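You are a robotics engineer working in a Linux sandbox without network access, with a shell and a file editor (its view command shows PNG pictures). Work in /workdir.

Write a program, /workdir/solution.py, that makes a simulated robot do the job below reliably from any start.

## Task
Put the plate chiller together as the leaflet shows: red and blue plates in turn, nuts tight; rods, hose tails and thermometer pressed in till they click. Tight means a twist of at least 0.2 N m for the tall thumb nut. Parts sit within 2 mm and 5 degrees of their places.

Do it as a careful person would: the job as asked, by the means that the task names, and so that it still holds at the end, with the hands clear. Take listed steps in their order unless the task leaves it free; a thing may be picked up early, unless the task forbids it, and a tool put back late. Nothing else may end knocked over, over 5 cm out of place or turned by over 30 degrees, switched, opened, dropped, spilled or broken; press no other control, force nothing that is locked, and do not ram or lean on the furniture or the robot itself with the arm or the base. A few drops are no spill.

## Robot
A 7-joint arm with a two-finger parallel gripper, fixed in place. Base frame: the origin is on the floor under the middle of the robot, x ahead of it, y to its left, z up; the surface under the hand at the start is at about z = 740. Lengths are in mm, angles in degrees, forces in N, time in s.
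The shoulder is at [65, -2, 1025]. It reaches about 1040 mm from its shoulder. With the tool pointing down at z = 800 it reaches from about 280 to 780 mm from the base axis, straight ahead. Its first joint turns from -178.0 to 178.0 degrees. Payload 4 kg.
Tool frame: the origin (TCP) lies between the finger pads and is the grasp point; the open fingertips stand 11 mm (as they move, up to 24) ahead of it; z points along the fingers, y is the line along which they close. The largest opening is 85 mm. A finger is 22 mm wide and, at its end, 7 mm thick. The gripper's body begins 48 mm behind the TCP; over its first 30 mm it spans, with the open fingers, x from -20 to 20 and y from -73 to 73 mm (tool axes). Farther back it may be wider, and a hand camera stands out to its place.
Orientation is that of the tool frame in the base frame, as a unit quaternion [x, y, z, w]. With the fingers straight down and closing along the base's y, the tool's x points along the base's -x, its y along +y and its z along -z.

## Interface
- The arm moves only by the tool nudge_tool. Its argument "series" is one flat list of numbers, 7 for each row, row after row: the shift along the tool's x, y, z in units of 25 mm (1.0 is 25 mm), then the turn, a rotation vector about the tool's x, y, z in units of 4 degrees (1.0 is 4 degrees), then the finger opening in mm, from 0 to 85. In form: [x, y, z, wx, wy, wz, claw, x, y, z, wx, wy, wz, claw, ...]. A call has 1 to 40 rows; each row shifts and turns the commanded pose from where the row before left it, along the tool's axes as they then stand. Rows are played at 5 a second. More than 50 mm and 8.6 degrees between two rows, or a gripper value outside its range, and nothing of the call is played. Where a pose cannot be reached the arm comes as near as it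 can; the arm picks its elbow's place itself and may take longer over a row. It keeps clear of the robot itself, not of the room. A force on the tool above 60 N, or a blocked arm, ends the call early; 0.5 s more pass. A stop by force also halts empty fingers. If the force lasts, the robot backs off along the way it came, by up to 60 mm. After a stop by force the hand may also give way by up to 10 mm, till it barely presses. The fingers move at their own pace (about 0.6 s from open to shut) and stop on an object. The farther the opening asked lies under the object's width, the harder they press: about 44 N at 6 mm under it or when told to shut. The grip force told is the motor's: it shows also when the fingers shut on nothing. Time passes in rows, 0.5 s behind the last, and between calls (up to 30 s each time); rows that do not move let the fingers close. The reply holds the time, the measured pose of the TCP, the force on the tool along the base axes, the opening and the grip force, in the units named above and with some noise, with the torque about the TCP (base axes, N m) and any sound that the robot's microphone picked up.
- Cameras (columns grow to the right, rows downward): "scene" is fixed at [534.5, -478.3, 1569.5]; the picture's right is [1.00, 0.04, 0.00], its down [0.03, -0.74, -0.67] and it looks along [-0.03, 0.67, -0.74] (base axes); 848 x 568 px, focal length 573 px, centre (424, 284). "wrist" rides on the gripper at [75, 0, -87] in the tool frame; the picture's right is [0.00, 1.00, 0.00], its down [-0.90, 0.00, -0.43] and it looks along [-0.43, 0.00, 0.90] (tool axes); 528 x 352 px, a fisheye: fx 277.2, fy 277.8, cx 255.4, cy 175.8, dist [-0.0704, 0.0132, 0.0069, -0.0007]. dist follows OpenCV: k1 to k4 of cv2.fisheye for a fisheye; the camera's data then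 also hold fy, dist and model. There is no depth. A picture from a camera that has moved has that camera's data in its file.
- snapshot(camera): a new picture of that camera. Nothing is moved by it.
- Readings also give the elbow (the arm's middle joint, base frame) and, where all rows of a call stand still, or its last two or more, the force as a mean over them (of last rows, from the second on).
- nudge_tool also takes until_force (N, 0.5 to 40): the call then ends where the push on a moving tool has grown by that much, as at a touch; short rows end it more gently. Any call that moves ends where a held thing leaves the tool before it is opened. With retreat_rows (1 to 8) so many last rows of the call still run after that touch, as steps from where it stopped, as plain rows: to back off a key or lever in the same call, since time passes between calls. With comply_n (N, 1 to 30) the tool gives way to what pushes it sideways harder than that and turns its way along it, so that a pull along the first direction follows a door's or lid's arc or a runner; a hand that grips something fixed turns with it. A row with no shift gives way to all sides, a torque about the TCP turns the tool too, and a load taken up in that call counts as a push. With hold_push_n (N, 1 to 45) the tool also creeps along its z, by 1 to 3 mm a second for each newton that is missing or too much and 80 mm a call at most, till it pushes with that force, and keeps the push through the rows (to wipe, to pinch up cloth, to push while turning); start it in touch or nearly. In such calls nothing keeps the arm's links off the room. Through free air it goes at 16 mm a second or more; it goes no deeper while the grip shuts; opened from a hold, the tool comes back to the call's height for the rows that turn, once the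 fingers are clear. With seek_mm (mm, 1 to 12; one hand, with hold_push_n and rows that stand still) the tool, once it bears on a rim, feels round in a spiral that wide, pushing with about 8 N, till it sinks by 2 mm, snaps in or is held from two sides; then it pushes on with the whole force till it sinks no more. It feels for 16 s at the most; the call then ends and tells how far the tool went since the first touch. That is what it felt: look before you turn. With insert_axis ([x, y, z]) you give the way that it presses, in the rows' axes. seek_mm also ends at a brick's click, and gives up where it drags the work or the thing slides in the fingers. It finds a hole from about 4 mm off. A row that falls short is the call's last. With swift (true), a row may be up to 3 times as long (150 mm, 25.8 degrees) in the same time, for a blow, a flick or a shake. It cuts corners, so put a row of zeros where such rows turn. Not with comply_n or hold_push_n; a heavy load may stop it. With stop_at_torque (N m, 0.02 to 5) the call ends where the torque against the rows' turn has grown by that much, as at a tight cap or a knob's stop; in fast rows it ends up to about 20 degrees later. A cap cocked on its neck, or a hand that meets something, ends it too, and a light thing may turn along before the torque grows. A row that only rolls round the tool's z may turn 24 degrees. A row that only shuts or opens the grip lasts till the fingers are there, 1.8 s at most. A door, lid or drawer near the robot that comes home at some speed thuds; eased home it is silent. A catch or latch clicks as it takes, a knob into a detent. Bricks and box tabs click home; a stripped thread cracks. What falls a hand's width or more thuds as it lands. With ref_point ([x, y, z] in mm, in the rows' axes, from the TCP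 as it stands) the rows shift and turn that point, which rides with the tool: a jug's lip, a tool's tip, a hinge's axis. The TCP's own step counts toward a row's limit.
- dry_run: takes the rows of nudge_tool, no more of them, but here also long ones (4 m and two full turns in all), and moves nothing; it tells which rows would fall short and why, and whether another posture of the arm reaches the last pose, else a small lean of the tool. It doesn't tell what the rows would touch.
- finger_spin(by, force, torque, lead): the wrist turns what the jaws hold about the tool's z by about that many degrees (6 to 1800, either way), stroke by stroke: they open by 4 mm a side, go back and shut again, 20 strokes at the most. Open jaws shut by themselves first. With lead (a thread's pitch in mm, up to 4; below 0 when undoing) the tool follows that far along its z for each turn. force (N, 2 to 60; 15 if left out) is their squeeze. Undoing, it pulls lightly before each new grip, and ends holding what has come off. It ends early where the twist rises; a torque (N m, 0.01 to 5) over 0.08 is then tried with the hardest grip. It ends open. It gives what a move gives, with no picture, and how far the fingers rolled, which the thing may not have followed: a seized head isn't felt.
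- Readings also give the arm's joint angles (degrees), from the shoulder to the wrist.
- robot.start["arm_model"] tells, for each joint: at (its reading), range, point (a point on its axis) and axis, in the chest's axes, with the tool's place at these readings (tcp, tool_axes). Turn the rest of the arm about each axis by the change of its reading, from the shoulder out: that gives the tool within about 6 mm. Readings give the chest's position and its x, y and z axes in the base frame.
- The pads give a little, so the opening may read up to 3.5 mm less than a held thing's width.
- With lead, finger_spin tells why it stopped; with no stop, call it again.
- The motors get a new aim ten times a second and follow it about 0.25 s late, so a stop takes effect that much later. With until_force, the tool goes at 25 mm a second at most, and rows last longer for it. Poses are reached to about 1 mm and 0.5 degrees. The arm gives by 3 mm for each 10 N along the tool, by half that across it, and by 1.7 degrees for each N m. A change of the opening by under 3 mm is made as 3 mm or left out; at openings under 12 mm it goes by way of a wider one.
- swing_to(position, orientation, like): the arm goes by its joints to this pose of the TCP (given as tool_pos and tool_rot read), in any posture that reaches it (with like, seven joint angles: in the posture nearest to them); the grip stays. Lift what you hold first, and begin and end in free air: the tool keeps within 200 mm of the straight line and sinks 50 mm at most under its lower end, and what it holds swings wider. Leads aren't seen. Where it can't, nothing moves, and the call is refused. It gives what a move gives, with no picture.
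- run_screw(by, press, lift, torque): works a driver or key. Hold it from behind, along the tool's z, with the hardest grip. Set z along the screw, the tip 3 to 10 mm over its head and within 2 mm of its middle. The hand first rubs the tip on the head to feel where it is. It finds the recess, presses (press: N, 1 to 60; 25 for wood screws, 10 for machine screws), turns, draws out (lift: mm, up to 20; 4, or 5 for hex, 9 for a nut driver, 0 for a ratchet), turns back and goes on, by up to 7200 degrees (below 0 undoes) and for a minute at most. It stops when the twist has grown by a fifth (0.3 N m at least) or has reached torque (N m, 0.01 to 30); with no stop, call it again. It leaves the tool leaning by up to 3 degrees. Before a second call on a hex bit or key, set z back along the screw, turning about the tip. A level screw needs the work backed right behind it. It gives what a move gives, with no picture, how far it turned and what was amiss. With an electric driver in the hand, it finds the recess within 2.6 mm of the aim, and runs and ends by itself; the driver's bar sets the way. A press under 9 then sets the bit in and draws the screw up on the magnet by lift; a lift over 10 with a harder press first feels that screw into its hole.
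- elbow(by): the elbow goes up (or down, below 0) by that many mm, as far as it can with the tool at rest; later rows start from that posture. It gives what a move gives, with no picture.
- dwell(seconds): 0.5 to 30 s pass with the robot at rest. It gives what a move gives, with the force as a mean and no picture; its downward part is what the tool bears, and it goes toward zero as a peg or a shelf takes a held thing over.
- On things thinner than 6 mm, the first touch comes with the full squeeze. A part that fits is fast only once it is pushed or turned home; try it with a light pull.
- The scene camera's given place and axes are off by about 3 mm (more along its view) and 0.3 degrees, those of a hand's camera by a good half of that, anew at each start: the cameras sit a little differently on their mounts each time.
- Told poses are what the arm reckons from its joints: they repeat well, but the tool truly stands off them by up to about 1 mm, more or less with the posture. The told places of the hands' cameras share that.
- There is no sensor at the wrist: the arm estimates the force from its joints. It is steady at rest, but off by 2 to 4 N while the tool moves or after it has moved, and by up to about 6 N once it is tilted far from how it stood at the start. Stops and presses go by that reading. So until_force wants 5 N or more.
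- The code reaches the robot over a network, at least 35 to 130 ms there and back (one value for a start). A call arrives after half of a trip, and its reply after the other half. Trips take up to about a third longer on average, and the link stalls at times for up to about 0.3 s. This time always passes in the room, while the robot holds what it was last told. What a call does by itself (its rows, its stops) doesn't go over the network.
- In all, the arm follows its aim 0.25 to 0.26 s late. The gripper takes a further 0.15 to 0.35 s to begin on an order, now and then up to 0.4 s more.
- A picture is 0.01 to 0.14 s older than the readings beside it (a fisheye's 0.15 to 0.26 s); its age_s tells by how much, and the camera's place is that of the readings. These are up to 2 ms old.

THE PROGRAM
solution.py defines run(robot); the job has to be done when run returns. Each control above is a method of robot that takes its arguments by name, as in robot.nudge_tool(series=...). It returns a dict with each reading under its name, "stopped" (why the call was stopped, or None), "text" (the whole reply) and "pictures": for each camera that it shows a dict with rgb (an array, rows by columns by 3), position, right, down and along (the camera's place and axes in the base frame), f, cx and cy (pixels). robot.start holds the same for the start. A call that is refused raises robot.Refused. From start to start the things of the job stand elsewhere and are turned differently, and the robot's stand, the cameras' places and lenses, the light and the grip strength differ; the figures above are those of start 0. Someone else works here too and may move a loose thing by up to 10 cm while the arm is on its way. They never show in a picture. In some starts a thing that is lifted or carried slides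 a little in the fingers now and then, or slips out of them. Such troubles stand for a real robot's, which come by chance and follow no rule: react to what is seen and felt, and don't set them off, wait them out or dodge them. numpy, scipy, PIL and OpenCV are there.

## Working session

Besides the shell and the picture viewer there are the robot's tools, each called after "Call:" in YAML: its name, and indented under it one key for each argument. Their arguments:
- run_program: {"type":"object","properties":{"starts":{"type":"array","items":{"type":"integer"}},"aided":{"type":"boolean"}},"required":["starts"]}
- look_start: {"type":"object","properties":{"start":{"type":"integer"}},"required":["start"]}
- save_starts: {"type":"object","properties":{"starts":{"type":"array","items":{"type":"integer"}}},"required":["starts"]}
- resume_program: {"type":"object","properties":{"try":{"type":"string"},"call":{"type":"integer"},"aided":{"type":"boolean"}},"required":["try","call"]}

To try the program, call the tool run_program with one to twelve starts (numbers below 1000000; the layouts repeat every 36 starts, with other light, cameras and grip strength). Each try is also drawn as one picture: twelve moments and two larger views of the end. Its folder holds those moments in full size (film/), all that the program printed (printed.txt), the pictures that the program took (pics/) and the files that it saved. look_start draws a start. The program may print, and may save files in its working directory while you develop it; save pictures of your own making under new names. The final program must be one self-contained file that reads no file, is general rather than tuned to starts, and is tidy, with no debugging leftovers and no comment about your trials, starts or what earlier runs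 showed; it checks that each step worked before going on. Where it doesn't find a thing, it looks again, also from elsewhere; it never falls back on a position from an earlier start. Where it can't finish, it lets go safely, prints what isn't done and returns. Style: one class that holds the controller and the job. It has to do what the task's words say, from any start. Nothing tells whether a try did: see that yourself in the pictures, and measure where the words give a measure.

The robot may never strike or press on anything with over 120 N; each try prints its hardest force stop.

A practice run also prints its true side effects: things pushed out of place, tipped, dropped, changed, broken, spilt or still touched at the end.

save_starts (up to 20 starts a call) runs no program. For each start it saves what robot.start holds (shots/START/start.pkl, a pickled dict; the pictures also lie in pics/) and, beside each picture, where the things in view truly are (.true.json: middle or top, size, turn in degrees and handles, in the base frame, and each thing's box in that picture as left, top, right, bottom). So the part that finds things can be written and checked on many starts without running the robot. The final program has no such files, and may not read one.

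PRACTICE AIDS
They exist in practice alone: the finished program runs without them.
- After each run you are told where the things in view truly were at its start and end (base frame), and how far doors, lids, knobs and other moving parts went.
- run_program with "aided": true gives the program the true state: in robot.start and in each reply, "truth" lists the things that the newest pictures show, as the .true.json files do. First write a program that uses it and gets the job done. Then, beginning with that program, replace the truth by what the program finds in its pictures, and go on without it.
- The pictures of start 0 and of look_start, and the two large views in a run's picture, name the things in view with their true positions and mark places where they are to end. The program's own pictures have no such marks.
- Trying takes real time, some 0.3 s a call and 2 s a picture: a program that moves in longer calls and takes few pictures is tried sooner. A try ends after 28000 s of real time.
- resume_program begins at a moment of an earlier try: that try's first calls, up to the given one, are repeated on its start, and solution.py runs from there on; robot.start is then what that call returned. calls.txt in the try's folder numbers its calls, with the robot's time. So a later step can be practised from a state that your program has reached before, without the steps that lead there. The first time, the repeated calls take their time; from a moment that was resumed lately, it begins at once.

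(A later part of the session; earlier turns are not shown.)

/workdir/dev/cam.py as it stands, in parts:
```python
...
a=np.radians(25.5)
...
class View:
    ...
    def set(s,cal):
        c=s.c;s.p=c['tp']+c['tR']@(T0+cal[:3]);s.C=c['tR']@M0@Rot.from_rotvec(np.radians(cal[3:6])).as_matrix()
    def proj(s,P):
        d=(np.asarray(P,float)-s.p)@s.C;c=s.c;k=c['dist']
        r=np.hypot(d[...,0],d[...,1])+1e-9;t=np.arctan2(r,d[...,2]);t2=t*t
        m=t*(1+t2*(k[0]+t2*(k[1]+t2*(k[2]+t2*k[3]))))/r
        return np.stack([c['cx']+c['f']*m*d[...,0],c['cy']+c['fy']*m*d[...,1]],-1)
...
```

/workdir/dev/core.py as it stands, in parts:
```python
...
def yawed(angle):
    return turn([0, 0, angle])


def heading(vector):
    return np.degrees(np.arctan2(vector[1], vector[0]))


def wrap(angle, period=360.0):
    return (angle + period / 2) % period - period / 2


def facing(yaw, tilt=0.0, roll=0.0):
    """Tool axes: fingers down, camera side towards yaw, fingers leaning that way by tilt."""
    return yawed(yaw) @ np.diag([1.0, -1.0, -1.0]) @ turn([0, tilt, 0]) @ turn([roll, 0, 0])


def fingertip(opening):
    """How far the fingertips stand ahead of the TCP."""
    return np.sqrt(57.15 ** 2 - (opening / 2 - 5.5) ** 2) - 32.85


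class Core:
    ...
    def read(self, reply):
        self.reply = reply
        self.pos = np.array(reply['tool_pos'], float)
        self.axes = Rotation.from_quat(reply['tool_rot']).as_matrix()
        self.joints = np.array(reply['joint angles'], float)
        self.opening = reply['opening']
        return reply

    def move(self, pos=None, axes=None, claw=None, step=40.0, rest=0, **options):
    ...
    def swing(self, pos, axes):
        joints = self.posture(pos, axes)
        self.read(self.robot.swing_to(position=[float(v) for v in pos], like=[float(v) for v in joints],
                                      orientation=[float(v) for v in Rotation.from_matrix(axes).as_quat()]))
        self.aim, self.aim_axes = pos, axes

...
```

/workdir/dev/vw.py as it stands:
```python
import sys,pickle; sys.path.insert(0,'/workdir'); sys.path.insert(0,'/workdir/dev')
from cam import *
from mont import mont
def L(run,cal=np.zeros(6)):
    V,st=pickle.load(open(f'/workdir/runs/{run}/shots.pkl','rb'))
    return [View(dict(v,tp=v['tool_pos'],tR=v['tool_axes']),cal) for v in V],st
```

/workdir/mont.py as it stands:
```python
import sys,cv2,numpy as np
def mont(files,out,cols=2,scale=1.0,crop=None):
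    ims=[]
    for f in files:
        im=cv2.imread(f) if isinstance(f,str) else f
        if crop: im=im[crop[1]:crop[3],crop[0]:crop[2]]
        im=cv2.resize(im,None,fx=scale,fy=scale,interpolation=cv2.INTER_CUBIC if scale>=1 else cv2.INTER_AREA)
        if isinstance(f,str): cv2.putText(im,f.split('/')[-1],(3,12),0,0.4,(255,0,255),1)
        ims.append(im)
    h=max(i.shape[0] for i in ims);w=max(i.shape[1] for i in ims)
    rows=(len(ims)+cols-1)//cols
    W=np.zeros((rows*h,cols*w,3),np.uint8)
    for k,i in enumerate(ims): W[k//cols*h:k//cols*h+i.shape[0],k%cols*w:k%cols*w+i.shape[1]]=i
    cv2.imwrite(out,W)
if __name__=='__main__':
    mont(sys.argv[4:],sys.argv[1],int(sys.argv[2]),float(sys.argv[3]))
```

View /workdir/v/a.png

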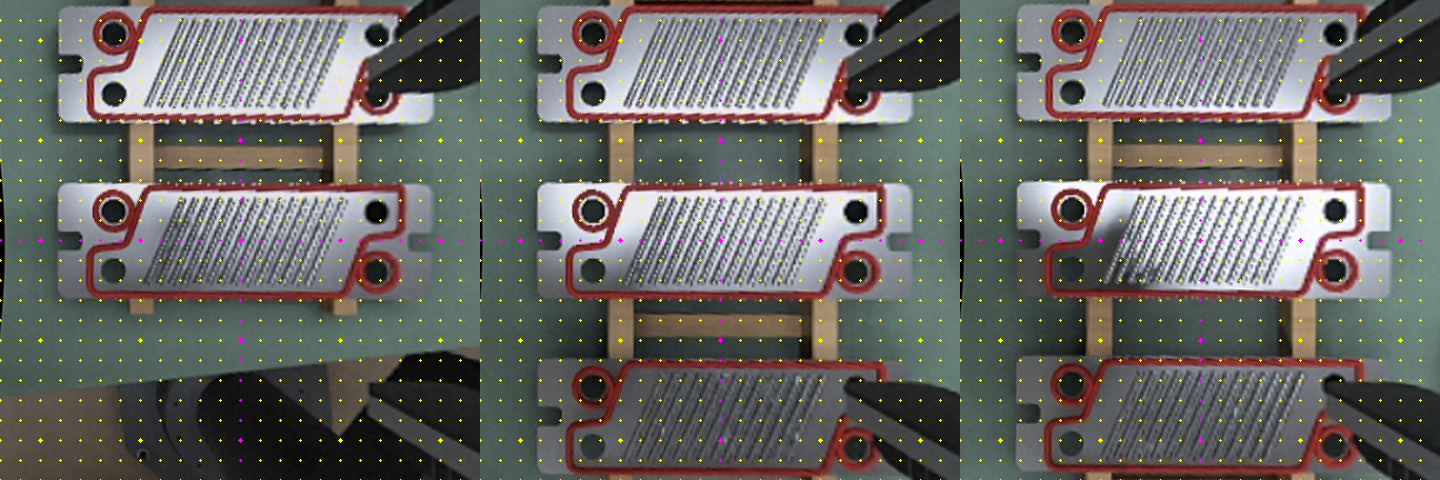

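View /workdir/v/b.png

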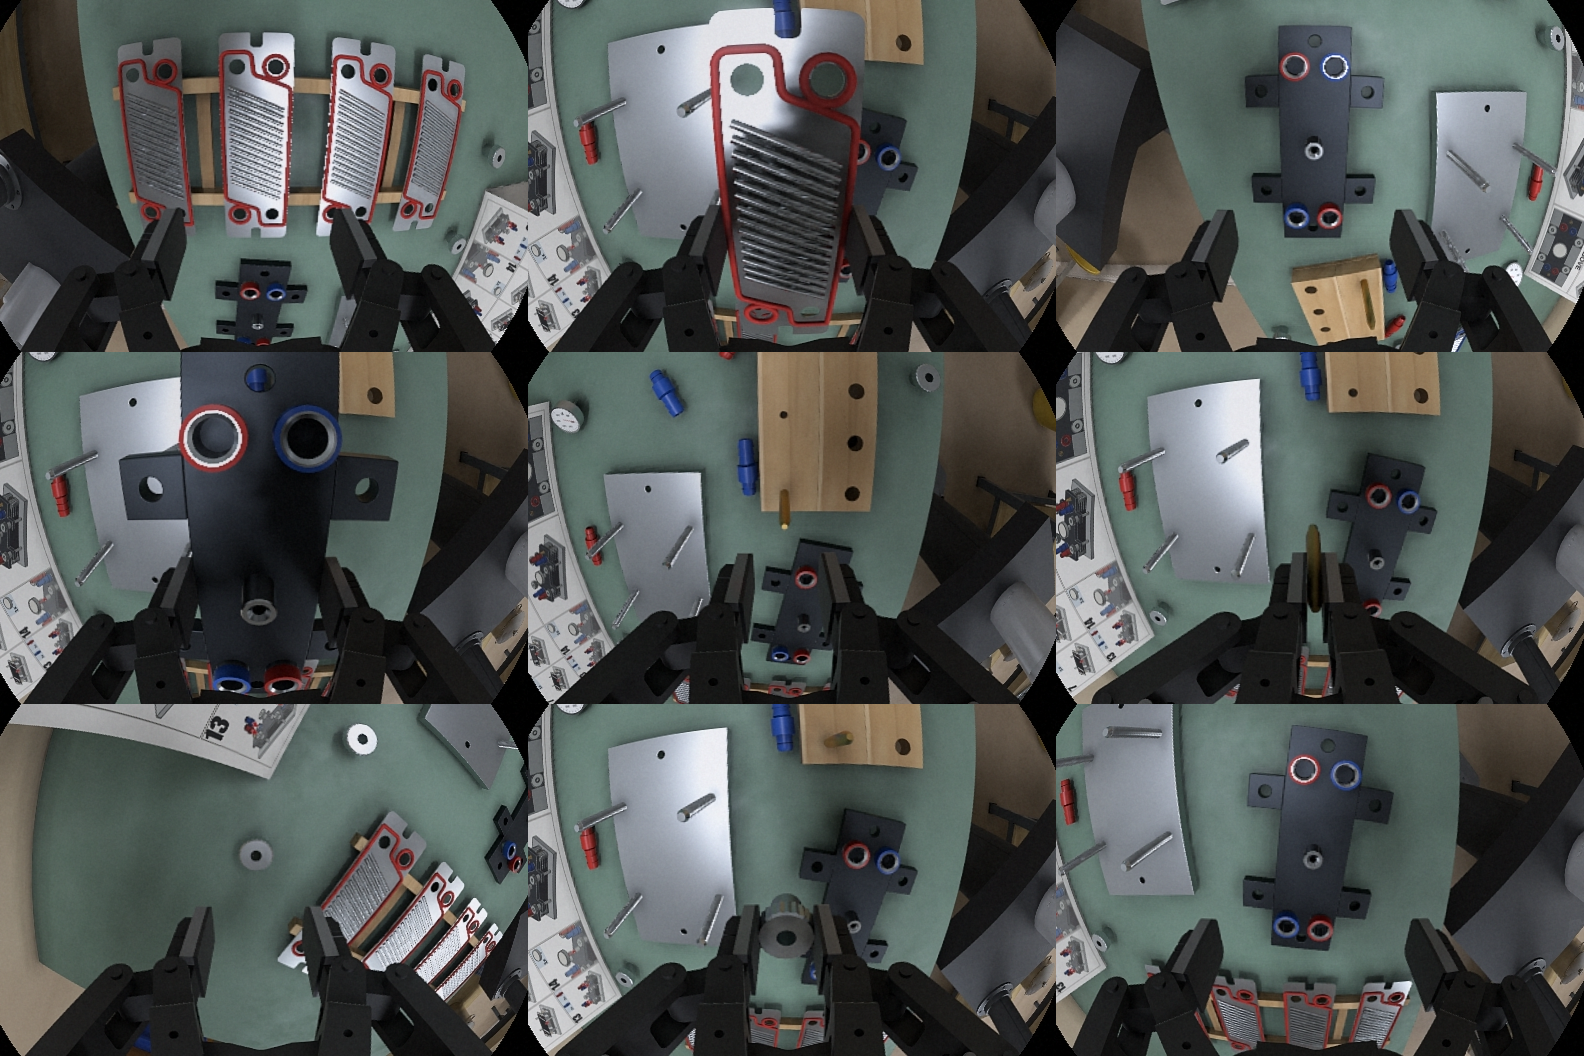

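```bash
cd /workdir; cat > solution.py <<'E'
import sys,pickle,time; sys.path.insert(0,'/workdir/dev')
from core import *
def run(robot):
    j=Core(robot);V=[];L=open('log.txt','w',buffering=1)
    T0=robot.start['truth']
    def pic(tag):
        j.read(robot.dwell(seconds=0.5));o=robot.snapshot(camera='wrist')
        v=dict(o['pictures']['wrist'],tool_pos=j.pos,tool_axes=j.axes,opening=j.opening,tag=tag,truth=o.get('truth'));V.append(v);return v
    def go(p,R):
        p=np.array(p,float)
        try: j.swing(p,R)
        except (robot.Refused,TypeError): j.move(p,R,step=50)
    def az(p): return heading(np.array(p)-j.column)
    base=[t for t in T0 if 'base' in t['name']][0]
    def near(name,p,v):
        C=[t for t in (v['truth'] or []) if t['name']==name]
        return min(C,key=lambda t:np.linalg.norm(np.array(t['centre'])-p)) if C else None
    def ev(tag):
        if j.reply['stopped'] and 'left' in j.reply['stopped'] or 'heard' in j.reply['text']: print('EVENT',tag,j.reply['clock'],j.pos,j.opening,[l for l in j.reply['text'].split('\n') if 'heard' in l],file=L);return True
    b=np.array(base['centre']);by=az(b)+wrap(base['yaw']-az(b),180)
    side=yawed(by)@[0,100,0];side*=-np.sign(side@(b-j.column))
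    go(j.column+yawed(az(b))@[400,0,1000],facing(az(b)))
    for t in sorted(T0,key=lambda t:0 if 'rod' in t['name'] else 1):
        c=np.array(t['centre']);r=np.linalg.norm((c-j.column)[:2]);k=t['name']
        if 'base' in k or not 250<r<700: continue
        yaw=az(c)+wrap(t['yaw']-az(c),180)
        if 'nut' in k: yaw=az(c)+np.sign(by-az(b))*60;z,w,top=743+fingertip(26),42,767
        elif 'rod' in k: z,w,top=815,30,829
        elif 'press' in k: z,w,top=741.5+fingertip(56),72,760
        else: z,w,top=742.5+fingertip(56),66,758
        R=facing(yaw);H=880 if 'rod' not in k else 900
        go([c[0],c[1],H],R);j.move(claw=w,rest=1);v=pic('pre '+k);t2=near(k,c,v)
        if t2 is None: print('unseen',k,file=L);continue
        if np.linalg.norm(np.array(t2['centre'])-c)>3: print('MOVED early',k,c,t2['centre'],j.reply['clock'],file=L);continue
        j.move([c[0],c[1],top+35],step=30);v=pic('low '+k);t2=near(k,c,v)
        if t2 is None or np.linalg.norm(np.array(t2['centre'])-c)>3: print('MOVED late',k,c,t2 and t2['centre'],j.reply['clock'],file=L);j.move([c[0],c[1],H]);continue
        if 'gasket' in k:
            j.move([c[0],c[1],z+9],step=8,until_force=8);j.move(claw=59,rest=1)
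        j.move([c[0],c[1],z],step=5,until_force=6);zz=j.pos[2]-z;j.move(claw=0,rest=1);g=(j.opening,j.reply['gripper_force']);p0=j.pos
        j.move([c[0],c[1],H],step=25)
        lost=ev('lift '+k)
        if not lost:
            j.move(b*[1,1,0]+side+[0,0,H],facing(by));lost=ev('swing '+k)
        v=pic('held '+k);t3=near(k,j.pos,v)
        print(k[:6],j.reply['clock'],round(zz,1),g[0],j.opening,'off',np.round(j.axes.T@(np.array(t3['centre'])-j.pos)-R.T@(c-p0)) if t3 else None,t3 and t3['tilt'],file=L,end=' ')
        if not lost:
            j.move([c[0],c[1],H],R);lost=ev('back '+k)
        if not lost:
            j.move([c[0],c[1],z+(22 if 'rod' not in k else 30)],step=30);lost=ev('down '+k)
        if lost:
            j.move(claw=60,rest=2);v=pic('lost '+k);t3=near(k,j.pos,v);print('LIES',t3 and (t3['centre'],t3['yaw'],t3['tilt']),file=L);j.move([j.pos[0],j.pos[1],H]);continue
        j.move([c[0],c[1],z-.5],step=5,until_force=6);print('put',np.round(j.pos[2]-p0[2],1),file=L);j.move(claw=w if 'gasket' not in k else 60,rest=1);j.move([c[0],c[1],H],step=30)
    L.close();pickle.dump((V,robot.start),open('shots.pkl','wb'))
E
```

```text
(no output)
```

Call:
run_program:
  starts: [0,1,2,9,21,31]
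  aided: true

```text
start 0: the program ran to its end; ended at 392 s after 249 calls; force stops 0; side effects: none; picture: runs/013_start0/film.png
truly, at the start (base frame, mm): chiller base middle [504.0, 304.0, 782.0], turned -47.0 degrees; red gasket plate middle [126.0, 368.0, 756.0], turned -51.0 degrees; red gasket plate middle [193.0, 422.0, 756.0], turned -51.0 degrees; red gasket plate middle [260.0, 475.0, 756.0], turned -51.0 degrees; red gasket plate middle [327.0, 529.0, 756.0], turned -51.0 degrees; blue gasket plate middle [599.0, -122.0, 756.0], turned -46.0 degrees; blue gasket plate middle [661.0, -63.0, 756.0], turned -46.0 degrees; blue gasket plate middle [723.0, -4.0, 756.0], turned -46.0 degrees; blue gasket plate middle [786.0, 56.0, 756.0], turned -46.0 degrees; black pressure plate middle [339.0, 243.0, 754.0], turned -56.0 degrees; brass guide rod middle [466.0, 151.0, 791.0], turned -44.0 degrees; brass guide rod middle [562.0, 61.0, 791.0], turned -44.0 degrees; tall thumb nut middle [407.0, 596.0, 753.0], turned 97.0 degrees; tall thumb nut middle [469.0, 490.0, 753.0], turned 19.0 degrees; tall thumb nut middle [461.0, -15.0, 753.0], turned 174.0 degrees; tall thumb nut middle [805.0, 205.0, 753.0], turned 76.0 degrees
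truly, at the end (base frame, mm): chiller base middle [504.0, 304.0, 782.0], turned -47.0 degrees; red gasket plate middle [126.0, 369.0, 756.0], turned -51.0 degrees; red gasket plate middle [193.0, 423.0, 756.0], turned -51.0 degrees; red gasket plate middle [260.0, 476.0, 756.0], turned -51.0 degrees; blue gasket plate middle [600.0, -122.0, 756.0], turned -46.0 degrees; blue gasket plate middle [662.0, -63.0, 756.0], turned -46.0 degrees; blue gasket plate middle [723.0, -4.0, 756.0], turned -46.0 degrees; blue gasket plate middle [786.0, 56.0, 756.0], turned -46.0 degrees; black pressure plate middle [340.0, 243.0, 754.0], turned -56.0 degrees; brass guide rod middle [562.0, 61.0, 791.0], turned -43.0 degrees; tall thumb nut middle [469.0, 490.0, 753.0], turned 20.0 degrees; tall thumb nut middle [461.0, -15.0, 753.0], turned 174.0 degrees; tall thumb nut middle [805.0, 205.0, 753.0], turned 76.0 degrees; red hose tail middle [584.0, 364.0, 749.0], turned 132.0 degrees; blue hose tail middle [608.0, 162.0, 749.0], turned 165.0 degrees; blue hose tail middle [503.0, 161.0, 749.0], turned -42.0 degrees

start 1: the program ran to its end; ended at 296 s after 199 calls; force stops 0; side effects: none; picture: runs/013_start1/film.png
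truly, at the start (base frame, mm): chiller base middle [403.0, 389.0, 782.0], turned -45.0 degrees; red gasket plate middle [104.0, 547.0, 756.0], turned -46.0 degrees; red gasket plate middle [166.0, 607.0, 756.0], turned -46.0 degrees; red gasket plate middle [227.0, 667.0, 756.0], turned -46.0 degrees; red gasket plate middle [289.0, 727.0, 756.0], turned -46.0 degrees; blue gasket plate middle [533.0, 44.0, 756.0], turned -64.0 degrees; blue gasket plate middle [610.0, 82.0, 756.0], turned -64.0 degrees; blue gasket plate middle [688.0, 119.0, 756.0], turned -64.0 degrees; blue gasket plate middle [765.0, 156.0, 756.0], turned -64.0 degrees; black pressure plate middle [228.0, 375.0, 754.0], turned -43.0 degrees; brass guide rod middle [342.0, 235.0, 791.0], turned -45.0 degrees; brass guide rod middle [436.0, 142.0, 791.0], turned -45.0 degrees; tall thumb nut middle [431.0, 526.0, 753.0], turned -163.0 degrees; tall thumb nut middle [599.0, 390.0, 753.0], turned -119.0 degrees; tall thumb nut middle [473.0, 189.0, 753.0], turned 60.0 degrees; tall thumb nut middle [515.0, 401.0, 753.0], turned 131.0 degrees
truly, at the end (base frame, mm):

start 2: the program ran to its end; ended at 343 s after 217 calls; force stops 0; side effects: none; picture: runs/013_start2/film.png
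truly, at the start (base frame, mm): chiller base middle [610.0, 90.0, 782.0], turned -90.0 degrees; red gasket plate middle [477.0, 443.0, 756.0], turned -95.0 degrees; red gasket plate middle [562.0, 436.0, 756.0], turned -95.0 degrees; red gasket plate middle [648.0, 428.0, 756.0], turned -95.0 degrees; red gasket plate middle [734.0, 421.0, 756.0], turned -95.0 degrees; blue gasket plate middle [500.0, -240.0, 756.0], turned -113.0 degrees; blue gasket plate middle [579.0, -273.0, 756.0], turned -113.0 degrees; blue gasket plate middle [659.0, -307.0, 756.0], turned -113.0 degrees; blue gasket plate middle [738.0, -340.0, 756.0], turned -113.0 degrees; black pressure plate middle [440.0, 185.0, 754.0], turned -90.0 degrees; brass guide rod middle [500.0, 28.0, 791.0], turned -92.0 degrees; brass guide rod middle [496.0, -104.0, 791.0], turned -92.0 degrees; tall thumb nut middle [386.0, 366.0, 753.0], turned 84.0 degrees; tall thumb nut middle [571.0, 224.0, 753.0], turned 124.0 degrees; tall thumb nut middle [374.0, 31.0, 753.0], turned 66.0 degrees; tall thumb nut middle [739.0, -49.0, 753.0], turned -54.0 degrees
truly, at the end (base frame, mm): chiller base middle [609.0, 91.0, 782.0], turned -91.0 degrees; red gasket plate middle [478.0, 443.0, 756.0], turned -95.0 degrees; red gasket plate middle [562.0, 435.0, 756.0], turned -95.0 degrees; red gasket plate middle [649.0, 428.0, 756.0], turned -95.0 degrees; red gasket plate middle [735.0, 421.0, 756.0], turned -95.0 degrees; blue gasket plate middle [690.0, -265.0, 760.0], turned -82.0 degrees; blue gasket plate middle [769.0, -233.0, 756.0], turned -94.0 degrees; blue gasket plate middle [659.0, -307.0, 756.0], turned -113.0 degrees; blue gasket plate middle [738.0, -340.0, 756.0], turned -113.0 degrees;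 black pressure plate middle [440.0, 185.0, 754.0], turned -90.0 degrees; brass guide rod middle [500.0, 28.0, 791.0], turned -92.0 degrees; brass guide rod middle [606.0, -116.0, 777.0], turned -55.0 degrees; tall thumb nut middle [386.0, 366.0, 753.0], turned 84.0 degrees; tall thumb nut middle [644.0, 282.0, 753.0], turned 142.0 degrees; tall thumb nut middle [374.0, 30.0, 753.0], turned 67.0 degrees; tall thumb nut middle [739.0, -49.0, 753.0], turned -54.0 degrees

start 9: the program ran to its end; ended at 352 s after 247 calls; force stops 0; side effects: none; picture: runs/013_start9/film.png
truly, at the start (base frame, mm): chiller base middle [564.0, 256.0, 782.0], turned 49.0 degrees; red gasket plate middle [197.0, 331.0, 756.0], turned -41.0 degrees; red gasket plate middle [254.0, 395.0, 756.0], turned -41.0 degrees; red gasket plate middle [311.0, 460.0, 756.0], turned -41.0 degrees; red gasket plate middle [368.0, 525.0, 756.0], turned -41.0 degrees; blue gasket plate middle [669.0, -161.0, 756.0], turned -29.0 degrees; blue gasket plate middle [711.0, -86.0, 756.0], turned -29.0 degrees; blue gasket plate middle [753.0, -10.0, 756.0], turned -29.0 degrees; blue gasket plate middle [794.0, 65.0, 756.0], turned -29.0 degrees; black pressure plate middle [370.0, 195.0, 754.0], turned -45.0 degrees; brass guide rod middle [481.0, 111.0, 791.0], turned -45.0 degrees; brass guide rod middle [574.0, 17.0, 791.0], turned -45.0 degrees; tall thumb nut middle [246.0, 195.0, 753.0], turned -104.0 degrees; tall thumb nut middle [419.0, 334.0, 753.0], turned 126.0 degrees; tall thumb nut middle [878.0, 181.0, 753.0], turned 26.0 degrees; tall thumb nut middle [676.0, 167.0, 753.0], turned 75.0 degrees
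truly, at the end (base frame, mm): chiller base middle [564.0, 256.0, 782.0], turned 49.0 degrees; red gasket plate middle [198.0, 332.0, 756.0], turned -41.0 degrees; red gasket plate middle [254.0, 395.0, 756.0], turned -41.0 degrees; red gasket plate middle [312.0, 460.0, 756.0], turned -41.0 degrees; red gasket plate middle [368.0, 525.0, 756.0], turned -42.0 degrees; blue gasket plate middle [671.0, -160.0, 756.0], turned -29.0 degrees; blue gasket plate middle [711.0, -85.0, 756.0], turned -29.0 degrees; blue gasket plate middle [754.0, -9.0, 756.0], turned -29.0 degrees; blue gasket plate middle [795.0, 66.0, 756.0], turned -29.0 degrees; black pressure plate middle [370.0, 195.0, 754.0], turned -45.0 degrees; brass guide rod middle [481.0, 111.0, 791.0], turned -45.0 degrees; brass guide rod middle [574.0, 17.0, 791.0], turned -45.0 degrees; tall thumb nut middle [255.0, 183.0, 751.0], turned -74.0 degrees; tall thumb nut middle [419.0, 334.0, 753.0], turned 126.0 degrees; tall thumb nut middle [878.0, 181.0, 753.0], turned 26.0 degrees; tall thumb nut middle [676.0, 167.0, 753.0], turned 75.0 degrees

start 21: the program ran to its end; ended at 372 s after 247 calls; force stops 0; side effects: none; picture: runs/013_start21/film.png
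truly, at the start (base frame, mm): chiller base middle [515.0, 309.0, 782.0], turned -22.0 degrees; red gasket plate middle [134.0, 407.0, 756.0], turned -45.0 degrees; red gasket plate middle [195.0, 467.0, 756.0], turned -45.0 degrees; red gasket plate middle [256.0, 527.0, 756.0], turned -45.0 degrees; red gasket plate middle [317.0, 588.0, 756.0], turned -45.0 degrees; blue gasket plate middle [712.0, -91.0, 756.0], turned -30.0 degrees; blue gasket plate middle [754.0, -16.0, 756.0], turned -30.0 degrees; blue gasket plate middle [796.0, 59.0, 756.0], turned -30.0 degrees; blue gasket plate middle [839.0, 134.0, 756.0], turned -30.0 degrees; black pressure plate middle [294.0, 221.0, 754.0], turned 89.0 degrees; brass guide rod middle [485.0, 107.0, 791.0], turned -46.0 degrees; brass guide rod middle [577.0, 12.0, 791.0], turned -46.0 degrees; tall thumb nut middle [396.0, 125.0, 753.0], turned 58.0 degrees; tall thumb nut middle [424.0, 445.0, 753.0], turned -141.0 degrees; tall thumb nut middle [639.0, 67.0, 753.0], turned -146.0 degrees; tall thumb nut middle [440.0, 161.0, 753.0], turned -22.0 degrees
truly, at the end (base frame, mm): chiller base middle [515.0, 309.0, 782.0], turned -22.0 degrees; red gasket plate middle [132.0, 405.0, 756.0], turned -45.0 degrees; red gasket plate middle [193.0, 465.0, 756.0], turned -45.0 degrees; red gasket plate middle [256.0, 527.0, 756.0], turned -45.0 degrees; red gasket plate middle [317.0, 588.0, 756.0], turned -45.0 degrees; blue gasket plate middle [711.0, -93.0, 756.0], turned -30.0 degrees; blue gasket plate middle [753.0, -17.0, 756.0], turned -29.0 degrees; blue gasket plate middle [795.0, 57.0, 756.0], turned -30.0 degrees; blue gasket plate middle [838.0, 132.0, 756.0], turned -30.0 degrees; black pressure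 plate middle [294.0, 221.0, 754.0], turned 88.0 degrees; brass guide rod middle [486.0, 107.0, 791.0], turned -23.0 degrees; brass guide rod middle [577.0, 13.0, 791.0], turned -46.0 degrees; tall thumb nut middle [396.0, 125.0, 753.0], turned 62.0 degrees; tall thumb nut middle [639.0, 67.0, 753.0], turned -147.0 degrees; tall thumb nut middle [440.0, 161.0, 753.0], turned -22.0 degrees; red hose tail middle [587.0, 46.0, 749.0], turned 45.0 degrees

start 31: the program ran to its end; ended at 335 s after 209 calls; force stops 0; side effects: none; picture: runs/013_start31/film.png
truly, at the start (base frame, mm): chiller base middle [536.0, 318.0, 782.0], turned 121.0 degrees; red gasket plate middle [211.0, 443.0, 756.0], turned -24.0 degrees; red gasket plate middle [246.0, 522.0, 756.0], turned -24.0 degrees; red gasket plate middle [281.0, 600.0, 756.0], turned -24.0 degrees; red gasket plate middle [316.0, 679.0, 756.0], turned -24.0 degrees; blue gasket plate middle [695.0, -90.0, 756.0], turned -36.0 degrees; blue gasket plate middle [745.0, -20.0, 756.0], turned -36.0 degrees; blue gasket plate middle [795.0, 50.0, 756.0], turned -36.0 degrees; blue gasket plate middle [845.0, 119.0, 756.0], turned -36.0 degrees; black pressure plate middle [310.0, 215.0, 754.0], turned -44.0 degrees; brass guide rod middle [445.0, 146.0, 791.0], turned -45.0 degrees; brass guide rod middle [539.0, 53.0, 791.0], turned -45.0 degrees; tall thumb nut middle [337.0, 325.0, 753.0], turned 21.0 degrees; tall thumb nut middle [447.0, 504.0, 753.0], turned -73.0 degrees; tall thumb nut middle [614.0, 152.0, 753.0], turned -99.0 degrees; tall thumb nut middle [737.0, 243.0, 753.0], turned 56.0 degrees
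truly, at the end (base frame, mm): chiller base middle [536.0, 318.0, 782.0], turned 121.0 degrees; red gasket plate middle [210.0, 443.0, 756.0], turned -24.0 degrees; red gasket plate middle [246.0, 522.0, 756.0], turned -24.0 degrees; red gasket plate middle [281.0, 600.0, 756.0], turned -24.0 degrees; red gasket plate middle [316.0, 679.0, 756.0], turned -24.0 degrees; blue gasket plate middle [694.0, -92.0, 756.0], turned -35.0 degrees; blue gasket plate middle [744.0, -22.0, 756.0], turned -36.0 degrees; blue gasket plate middle [794.0, 47.0, 756.0], turned -36.0 degrees; blue gasket plate middle [844.0, 117.0, 756.0], turned -36.0 degrees; black pressure plate middle [342.0, 229.0, 754.0], turned -5.0 degrees; brass guide rod middle [445.0, 146.0, 791.0], turned -45.0 degrees; brass guide rod middle [539.0, 53.0, 791.0], turned -19.0 degrees; tall thumb nut middle [337.0, 325.0, 753.0], turned 21.0 degrees; tall thumb nut middle [447.0, 504.0, 753.0], turned -72.0 degrees; tall thumb nut middle [614.0, 152.0, 753.0], turned -101.0 degrees; tall thumb nut middle [737.0, 243.0, 753.0], turned 56.0 degrees
```

```bash
cd /workdir; for d in runs/013*; do echo $d; sed 's/gasket plate//; s/tall thumb//; s/brass guide//; s/black pressure plate/press/; s/\.0\b//g' $d/log.txt; done
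```

```text
runs/013_start0
brass  24.1 -0.1 8 8 off [ 1.  0. -0.] 0 put -0.1
brass  46.4 -0.2 8 8 off [ 0. -0. -1.] 0 put -0.1
red ga 79.2 0.4 55.6 55.6 off [ 0.  0. -0.] 0 put 3.7
red ga 111 -0.1 55.6 56 off [ 1. -0.  9.] 0 put 9.3
red ga 142.5 -0.8 55.6 55.6 off [ 1. -1. -1.] 0 put 0.5
red ga 174.8 0.4 55.6 55.6 off [1. 0. 2.] 0 put 4.7
blue g 208.6 -0.3 56 56 off [ 0.  0. -0.] 0 put 0.1
blue g 235.2 0.1 55.6 56 off [-1. -0.  9.] 0 put 9.4
blue g 264.6 -0.8 55.6 55.6 off [-0. -0.  0.] 0 put 0.3
black  299 -0.1 56 56 off [-0. -0.  1.] 0 put 0.4
tall t 333.6 -0.4 25.2 25.2 off [ 0.  0. -1.] 0 put 0.3
tall t 358.4 -0.3 25.2 25.2 off [-0.  0. -0.] 0 put 0.3
tall t 384.2 -0.4 25.5 25.5 off [ 0.  1. -0.] 0 put -0.1
runs/013_start1
brass  29.9 -0.2 7.9 7.9 off [-1. -0. -0.] 0 put 0.1
brass  58.3 -0.3 7.9 7.9 off [-1.  1. -0.] 0 put 0.2
red ga 91.2 -0.4 55.6 55.6 off [-1. -0. -0.] 0 put 0
red ga 115.9 0.2 55.6 55.6 off [-1.  1.  0.] 0 put 0.1
red ga 141.1 0.1 55.6 55.6 off [1. 0. 0.] 0 put -0.2
blue g 174.6 0.1 55.6 55.6 off [-1. -0.  0.] 0 put 15.5
EVENT lift blue  202.7 [610.   82.7 837.1] 0 []
blue g 203.7 18.6 0 0 off [ 1. -1. 51.] 0 LIES ([609, 82, 756], -63, 0)
MOVED early blue  [688. 119. 756.] [692, 121, 756] 212
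black  232.6 -0.2 56 56 off [-1.  0.  0.] 0 put 0.1
tall t 260 -0.2 25.2 25.2 off [ 1. -0. -2.] 0 put 9.1
EVENT lift  nut 281.2 [599.4 390.8 870.9] 0 []
tall t 282.3 -0.4 24.5 0 off None None LIES None
unseen  nut
unseen  nut
runs/013_start2
brass  25.1 -0.6 8 8 off [-1.  0. -1.] 0 put 0.2
brass  56.8 -0.1 8 8 off [-0. -1. -0.] 0 put -1.7
red ga 89.2 0 55.5 55.5 off [-0. -0. -0.] 0 put 0
red ga 116.5 0.9 55.5 55.5 off [-0.  0.  0.] 0 put 0.2
blue g 150.8 -0.1 55.5 55.9 off [ 0. -0.  6.] 0 put 15.8
blue g 185.2 0.4 55.5 55.5 off [-0. -0. -0.] 0 put 0.8
blue g 220.4 18.5 0 0 off [-302.  -37.   91.] 0 put -14.1
black  252.3 0.2 55.9 55.9 off [-0.  0. -0.] 0 put -0.3
tall t 275.4 -0.2 25.5 25.5 off [ 0.  0. -1.] 0 put 0.1
MOVED late  nut [571. 224. 753.] [644, 282, 753] 291.5
tall t 308.7 -0 24.3 24.3 off [-0. -0. -1.] 0 put -0.2
tall t 334.7 0.1 24.7 24.7 off [ 0. -1. -1.] 0 put 0.2
runs/013_start21
brass  23.6 -0.4 8 8 off [ 1.  0. -1.] 0 put 0.3
brass  45.8 -0.2 8 8 off [ 1.  0. -0.] 0 put -0.2
red ga 79.7 -0.1 56 56 off [-0. -0. -1.] 0 put -0.1
red ga 110.6 -0.6 55.6 55.6 off [-1. -0. -0.] 0 put 0
red ga 141.8 2 55.6 55.6 off [-0.  1. -1.] 1 put 3.6
red ga 173.3 -0.5 55.6 55.6 off [-0. -0. -0.] 0 put 0
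blue g 206.6 -0.7 56 56 off [-1.  1. -0.] 0 put -0.1
blue g 233.9 -0.5 56 56 off [1. 0. 0.] 0 put -0.1
black  264 0 56 56 off [ 0.  0. -0.] 0 put -0.1
tall t 293.2 -0.8 25.6 25.6 off [ 0. -1. -0.] 0 put -0.2
tall t 316.8 0.3 25.6 25.6 off [ 0. -1. -0.] 0 put -0.1
tall t 340.6 -0.6 25.6 25.6 off [-1.  0. -1.] 0 put -0.2
tall t 363.7 -0.1 25.6 25.6 off [-0.  0. -0.] 0 put 0.1
runs/013_start31
brass  28 -0.2 8.1 8.1 off [-0.  0.  0.] 0 put 0.1
brass  57 0.4 8.1 8.1 off [-0. -0. -1.] 0 put -0.5
red ga 91.6 0.1 55.7 55.7 off [-0. -0. -0.] 0 put 0.1
red ga 118.4 -0.4 55.7 55.7 off [ 0.  0. -0.] 0 put 0.2
red ga 146 -0.7 55.7 56 off [0. 0. 6.] 0 put 7.2
blue g 183.1 0.7 56 56 off [ 0. -0. -0.] 0 put 0.2
blue g 216.1 0.1 55.7 55.7 off [ 1. -1. -1.] 0 put -0.1
black  249.2 0.1 56 56 off [-1. -0.  0.] 0 EVENT back press 253.6 [337.2 224.3 880.1] 1.2 []
LIES ([342, 229, 754], -5, 0)
tall t 277.3 0.3 25.5 25.5 off [ 0. -0. -0.] 0 put -0.4
tall t 301.9 0.2 24.9 24.9 off [-0. -1. -0.] 0 put 0
tall t 325.7 0.6 24.9 24.9 off [-0. -0. -0.] 0 put -0.2
runs/013_start9
brass  25.9 0 8.1 8.1 off [-0.  1. -1.] 0 put 0
brass  50.1 -0.1 8.1 8.1 off [-1. -0. -0.] 0 put 0.1
red ga 81.9 0.1 55.7 55.7 off [ 1. -0. -0.] 0 put 0
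red ga 108.1 1.5 55.7 55.7 off [ 1. -0. -1.] 1 put 0
red ga 134.8 -0.8 55.7 55.7 off [ 0. -1. -0.] 0 put 0.3
red ga 161.1 1.3 55.9 55.9 off [ 0. -0.  0.] 0 put -0.2
blue g 192.3 0 55.7 55.7 off [ 0.  0. -1.] 0 put 5.8
blue g 218.8 -0.4 55.7 55.7 off [-0. -0. -0.] 0 put 0.1
blue g 245.1 0.4 55.7 55.7 off [-0.  0. -0.] 0 put -0.3
black  272.5 0.3 55.9 55.9 off [-1.  1. -0.] 0 put 0.2
EVENT lift  nut 299.4 [245.5 195.1 880.3] 0 []
tall t 300.4 -0.6 25.3 0 off [-15.   5. 116.] 73 LIES ([255, 183, 751], -74, 73)
tall t 320.2 -0.1 25.5 25.5 off [ 0. -0. -1.] 0 put 0.1
tall t 343.7 0.1 24.4 24.4 off [ 0.  0. -1.] 0 put -0.2
```

```bash
cd /workdir; python - <<'E'
import sys; sys.path.insert(0,'/workdir/dev')
from vw import *
V,st=L('013_start2')
print([(i,v.c['tag'][:9]) for i,v in enumerate(V)])
mont([V[i].rgb[...,::-1].copy() for i in (4,5,6,12,14,15,17,18,19)],'/workdir/v/b.png',3,1)
for i in (3,4,5,6,12,14,15,17,18,19): print(i,[(t['name'][:5],t['centre']) for t in V[i].c['truth'] if t['name'][:4] in('bras','blue')][:6])
E
```

```text
[(0, 'pre brass'), (1, 'low brass'), (2, 'held bras'), (3, 'pre brass'), (4, 'low brass'), (5, 'held bras'), (6, 'pre red g'), (7, 'low red g'), (8, 'held red '), (9, 'pre red g'), (10, 'low red g'), (11, 'held red '), (12, 'pre blue '), (13, 'low blue '), (14, 'held blue'), (15, 'pre blue '), (16, 'low blue '), (17, 'held blue'), (18, 'pre blue '), (19, 'low blue '), (20, 'held blue'), (21, 'pre black'), (22, 'low black'), (23, 'held blac'), (24, 'pre tall '), (25, 'low tall '), (26, 'held tall'), (27, 'pre tall '), (28, 'low tall '), (29, 'pre tall '), (30, 'low tall '), (31, 'held tall'), (32, 'pre tall '), (33, 'low tall '), (34, 'held tall')]
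3 [('blue ', [500.0, -240.0, 756.0]), ('blue ', [579.0, -273.0, 756.0]), ('blue ', [659.0, -307.0, 756.0]), ('blue ', [738.0, -340.0, 756.0]), ('brass', [500.0, 28.0, 791.0]), ('brass', [496.0, -104.0, 791.0])]
4 [('blue ', [500.0, -240.0, 756.0]), ('blue ', [579.0, -273.0, 756.0]), ('blue ', [659.0, -307.0, 756.0]), ('blue ', [738.0, -340.0, 756.0]), ('brass', [500.0, 28.0, 791.0]), ('brass', [496.0, -104.0, 791.0])]
5 [('blue ', [500.0, -240.0, 756.0]), ('blue ', [579.0, -273.0, 756.0]), ('blue ', [659.0, -307.0, 756.0]), ('blue ', [738.0, -340.0, 756.0]), ('brass', [500.0, 28.0, 791.0]), ('brass', [506.0, 50.0, 876.0])]
6 [('blue ', [500.0, -240.0, 756.0]), ('blue ', [579.0, -273.0, 756.0]), ('blue ', [659.0, -307.0, 756.0]), ('blue ', [738.0, -340.0, 756.0]), ('brass', [500.0, 28.0, 791.0]), ('brass', [606.0, -116.0, 777.0])]
12 [('blue ', [500.0, -240.0, 756.0]), ('blue ', [579.0, -273.0, 756.0]), ('blue ', [659.0, -307.0, 756.0]), ('blue ', [738.0, -340.0, 756.0]), ('brass', [500.0, 28.0, 791.0]), ('brass', [606.0, -116.0, 777.0])]
14 [('blue ', [507.0, 24.0, 868.0]), ('blue ', [579.0, -273.0, 756.0]), ('blue ', [659.0, -307.0, 756.0]), ('blue ', [738.0, -340.0, 756.0]), ('brass', [500.0, 28.0, 791.0]), ('brass', [606.0, -116.0, 777.0])]
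15 [('blue ', [667.0, -263.0, 760.0]), ('blue ', [579.0, -273.0, 756.0]), ('blue ', [659.0, -307.0, 756.0]), ('blue ', [738.0, -340.0, 756.0]), ('brass', [500.0, 28.0, 791.0]), ('brass', [606.0, -116.0, 777.0])]
17 [('blue ', [679.0, -259.0, 760.0]), ('blue ', [524.0, 14.0, 874.0]), ('blue ', [659.0, -307.0, 756.0]), ('blue ', [738.0, -340.0, 756.0]), ('brass', [500.0, 28.0, 791.0]), ('brass', [606.0, -116.0, 777.0])]
18 [('blue ', [677.0, -259.0, 760.0]), ('blue ', [747.0, -219.0, 755.0]), ('blue ', [659.0, -307.0, 756.0]), ('blue ', [738.0, -340.0, 756.0]), ('brass', [500.0, 28.0, 791.0]), ('brass', [606.0, -116.0, 777.0])]
19 [('blue ', [677.0, -259.0, 760.0]), ('blue ', [747.0, -219.0, 755.0]), ('blue ', [659.0, -307.0, 756.0]), ('blue ', [738.0, -340.0, 756.0]), ('brass', [500.0, 28.0, 791.0]), ('brass', [606.0, -116.0, 777.0])]
```

View /workdir/v/b.png

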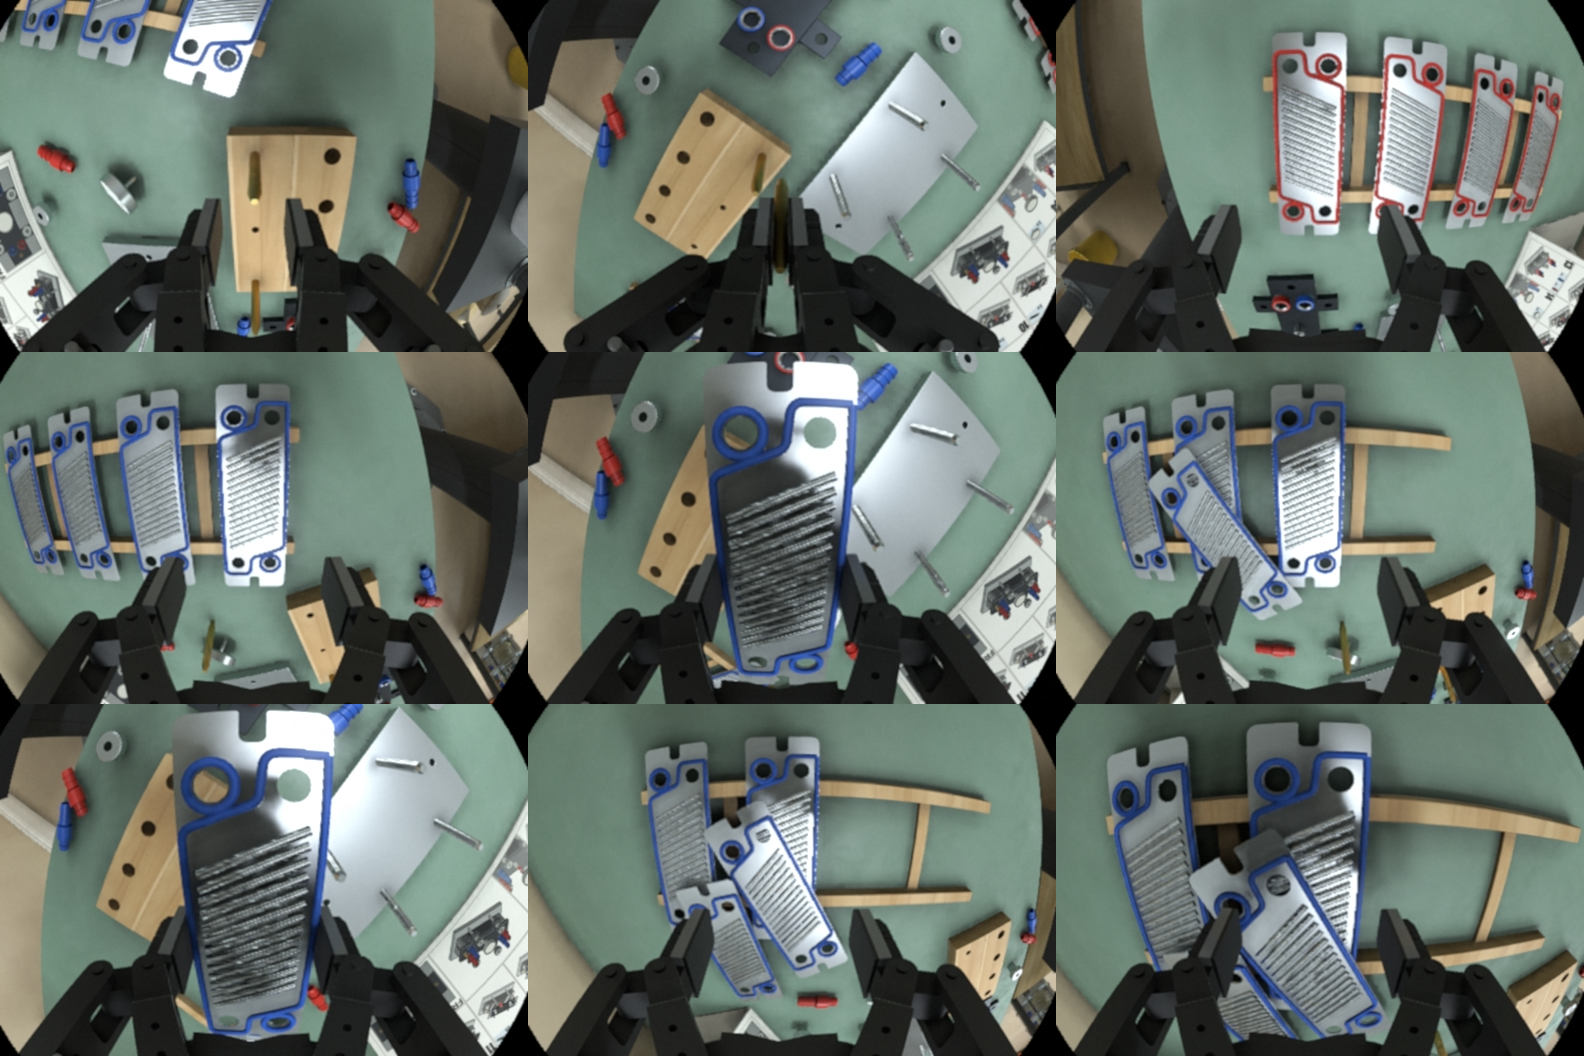

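View /workdir/runs/013_start2/film.png

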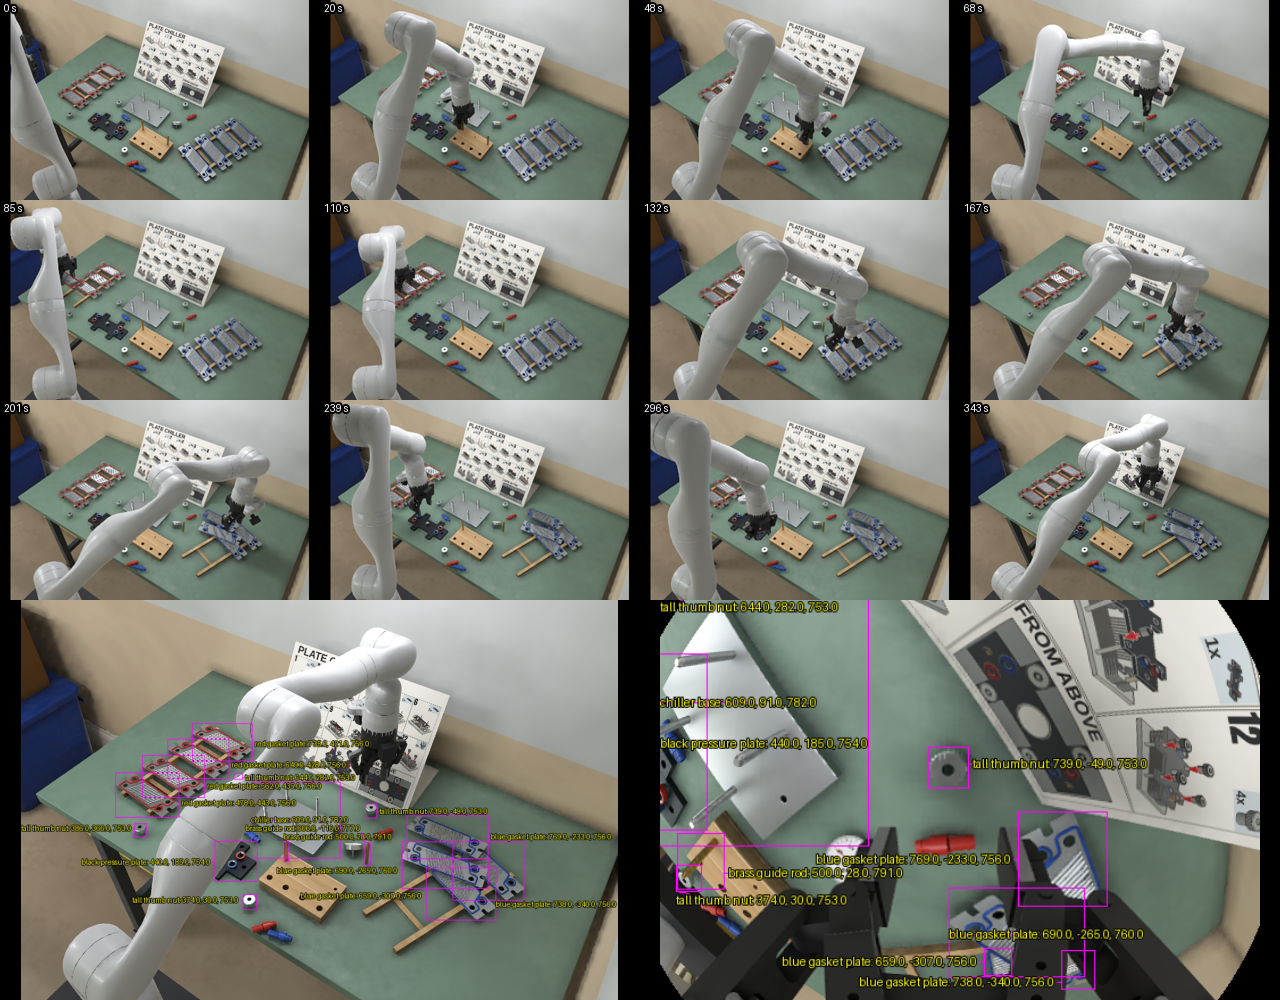

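```bash
cd /workdir; python - <<'E'
import sys,glob; sys.path.insert(0,'/workdir/dev')
from vw import *
ims=[]
def crop(v,p,r=32):
    u=v.proj(np.array(p,float));d=np.linalg.norm(p-v.p);h=int(277*r/d)
    return cv2.resize(cv2.getRectSubPix(v.rgb,(2*h,2*h),(float(u[0]),float(u[1])))[...,::-1],(195,195),interpolation=cv2.INTER_CUBIC)
for run,p in (('013_start9',(255,183,751)),('013_start1',(599,390,753)),('012_start2',(438,149,761))):
    V,st=L(run)
    for v in V:
        if v.c['tag'].startswith('lost tall'): ims.append(crop(v,np.array(p),45))
import collections;n=collections.Counter()
for kind,N in (('nut',13),('therm',16),('tail',8)):
  k=0
  for run in sorted(glob.glob('runs/01[23]*')):
    try: V,st=L(run[5:])
    except Exception as e: continue
    m=0
    for v in V:
        for t in v.c['truth'] or []:
            p=np.array(t['centre']);u=v.proj(p)
            if kind in t['name'] and p[2]<790 and np.linalg.norm(p-v.p)<290 and 100<u[0]<420 and 40<u[1]<190 and m<(1 if kind!='therm' else 3) and k<N:
                ims.append(crop(v,p));m+=1;k+=1
                if kind=='therm': print(run,t)
mont(ims,'/workdir/v/a.png',8,1)
E
```

```text
(no output)
```

View /workdir/v/a.png

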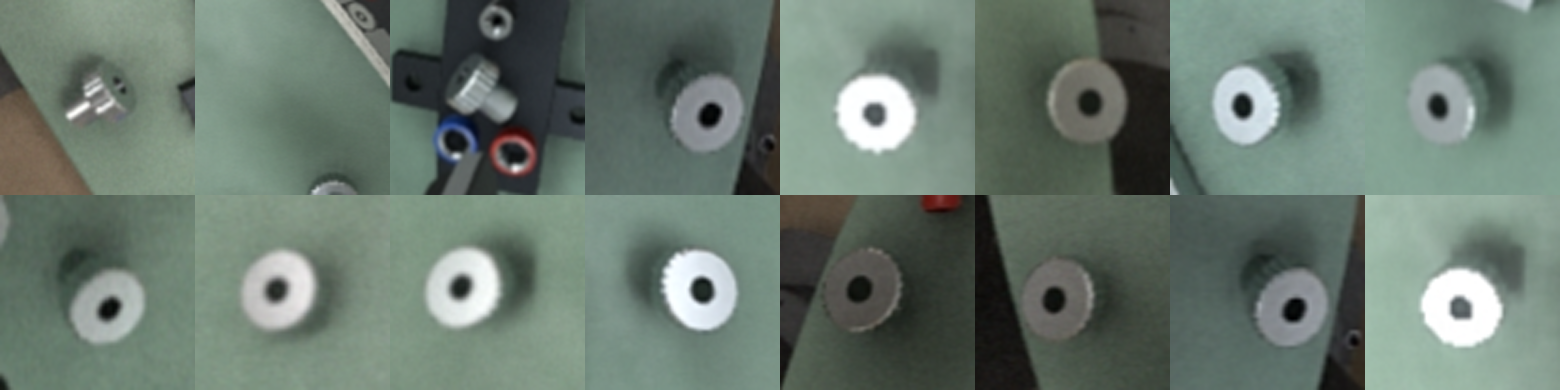

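```bash
cd /workdir; python - <<'E'
import sys,glob,collections; sys.path.insert(0,'/workdir/dev')
from vw import *
n=collections.defaultdict(list);ims=[]
for run in sorted(glob.glob('runs/01[23]*')):
    try: V,st=L(run[5:])
    except Exception as e: continue
    seen=set()
    for v in V:
        for t in v.c['truth'] or []:
            if (t['name'],tuple(t['centre'])) not in seen: seen.add((t['name'],tuple(t['centre'])));n[t['name']].append((run[5:],t))
for k,v in n.items(): print(k,len(v),v[0])
V,st=L('013_start1');ims=[v.rgb[...,::-1].copy() for v in V if v.c['tag'].startswith('lost tall')]+[V[-2].rgb[...,::-1].copy(),V[-1].rgb[...,::-1].copy()]
mont(ims,'/workdir/v/a.png',3,1)
E
```

```text
chiller base 18 ('012_start0', {'name': 'chiller base', 'centre': [504.0, 304.0, 782.0], 'size': [200.0, 112.0, 83.0], 'yaw': -47.0, 'tilt': 0, 'foot_top_z': [740.0, 823.0]})
red gasket plate 148 ('012_start0', {'name': 'red gasket plate', 'centre': [126.0, 368.0, 756.0], 'size': [182.0, 56.0, 4.0], 'yaw': -51.0, 'tilt': 0, 'foot_top_z': [754.0, 758.0]})
blue gasket plate 147 ('012_start0', {'name': 'blue gasket plate', 'centre': [599.0, -122.0, 756.0], 'size': [182.0, 56.0, 4.0], 'yaw': -46.0, 'tilt': 0, 'foot_top_z': [754.0, 758.0]})
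black pressure plate 39 ('012_start0', {'name': 'black pressure plate', 'centre': [339.0, 243.0, 754.0], 'size': [194.0, 110.0, 28.0], 'yaw': -56.0, 'tilt': 0, 'foot_top_z': [740.0, 768.0]})
brass guide rod 75 ('012_start0', {'name': 'brass guide rod', 'centre': [466.0, 151.0, 791.0], 'size': [8.0, 8.0, 75.0], 'yaw': -44.0, 'tilt': 0, 'foot_top_z': [754.0, 829.0]})
tall thumb nut 118 ('012_start0', {'name': 'tall thumb nut', 'centre': [407.0, 596.0, 753.0], 'size': [26.0, 25.0, 27.0], 'yaw': 97.0, 'tilt': 0, 'foot_top_z': [740.0, 767.0]})
```

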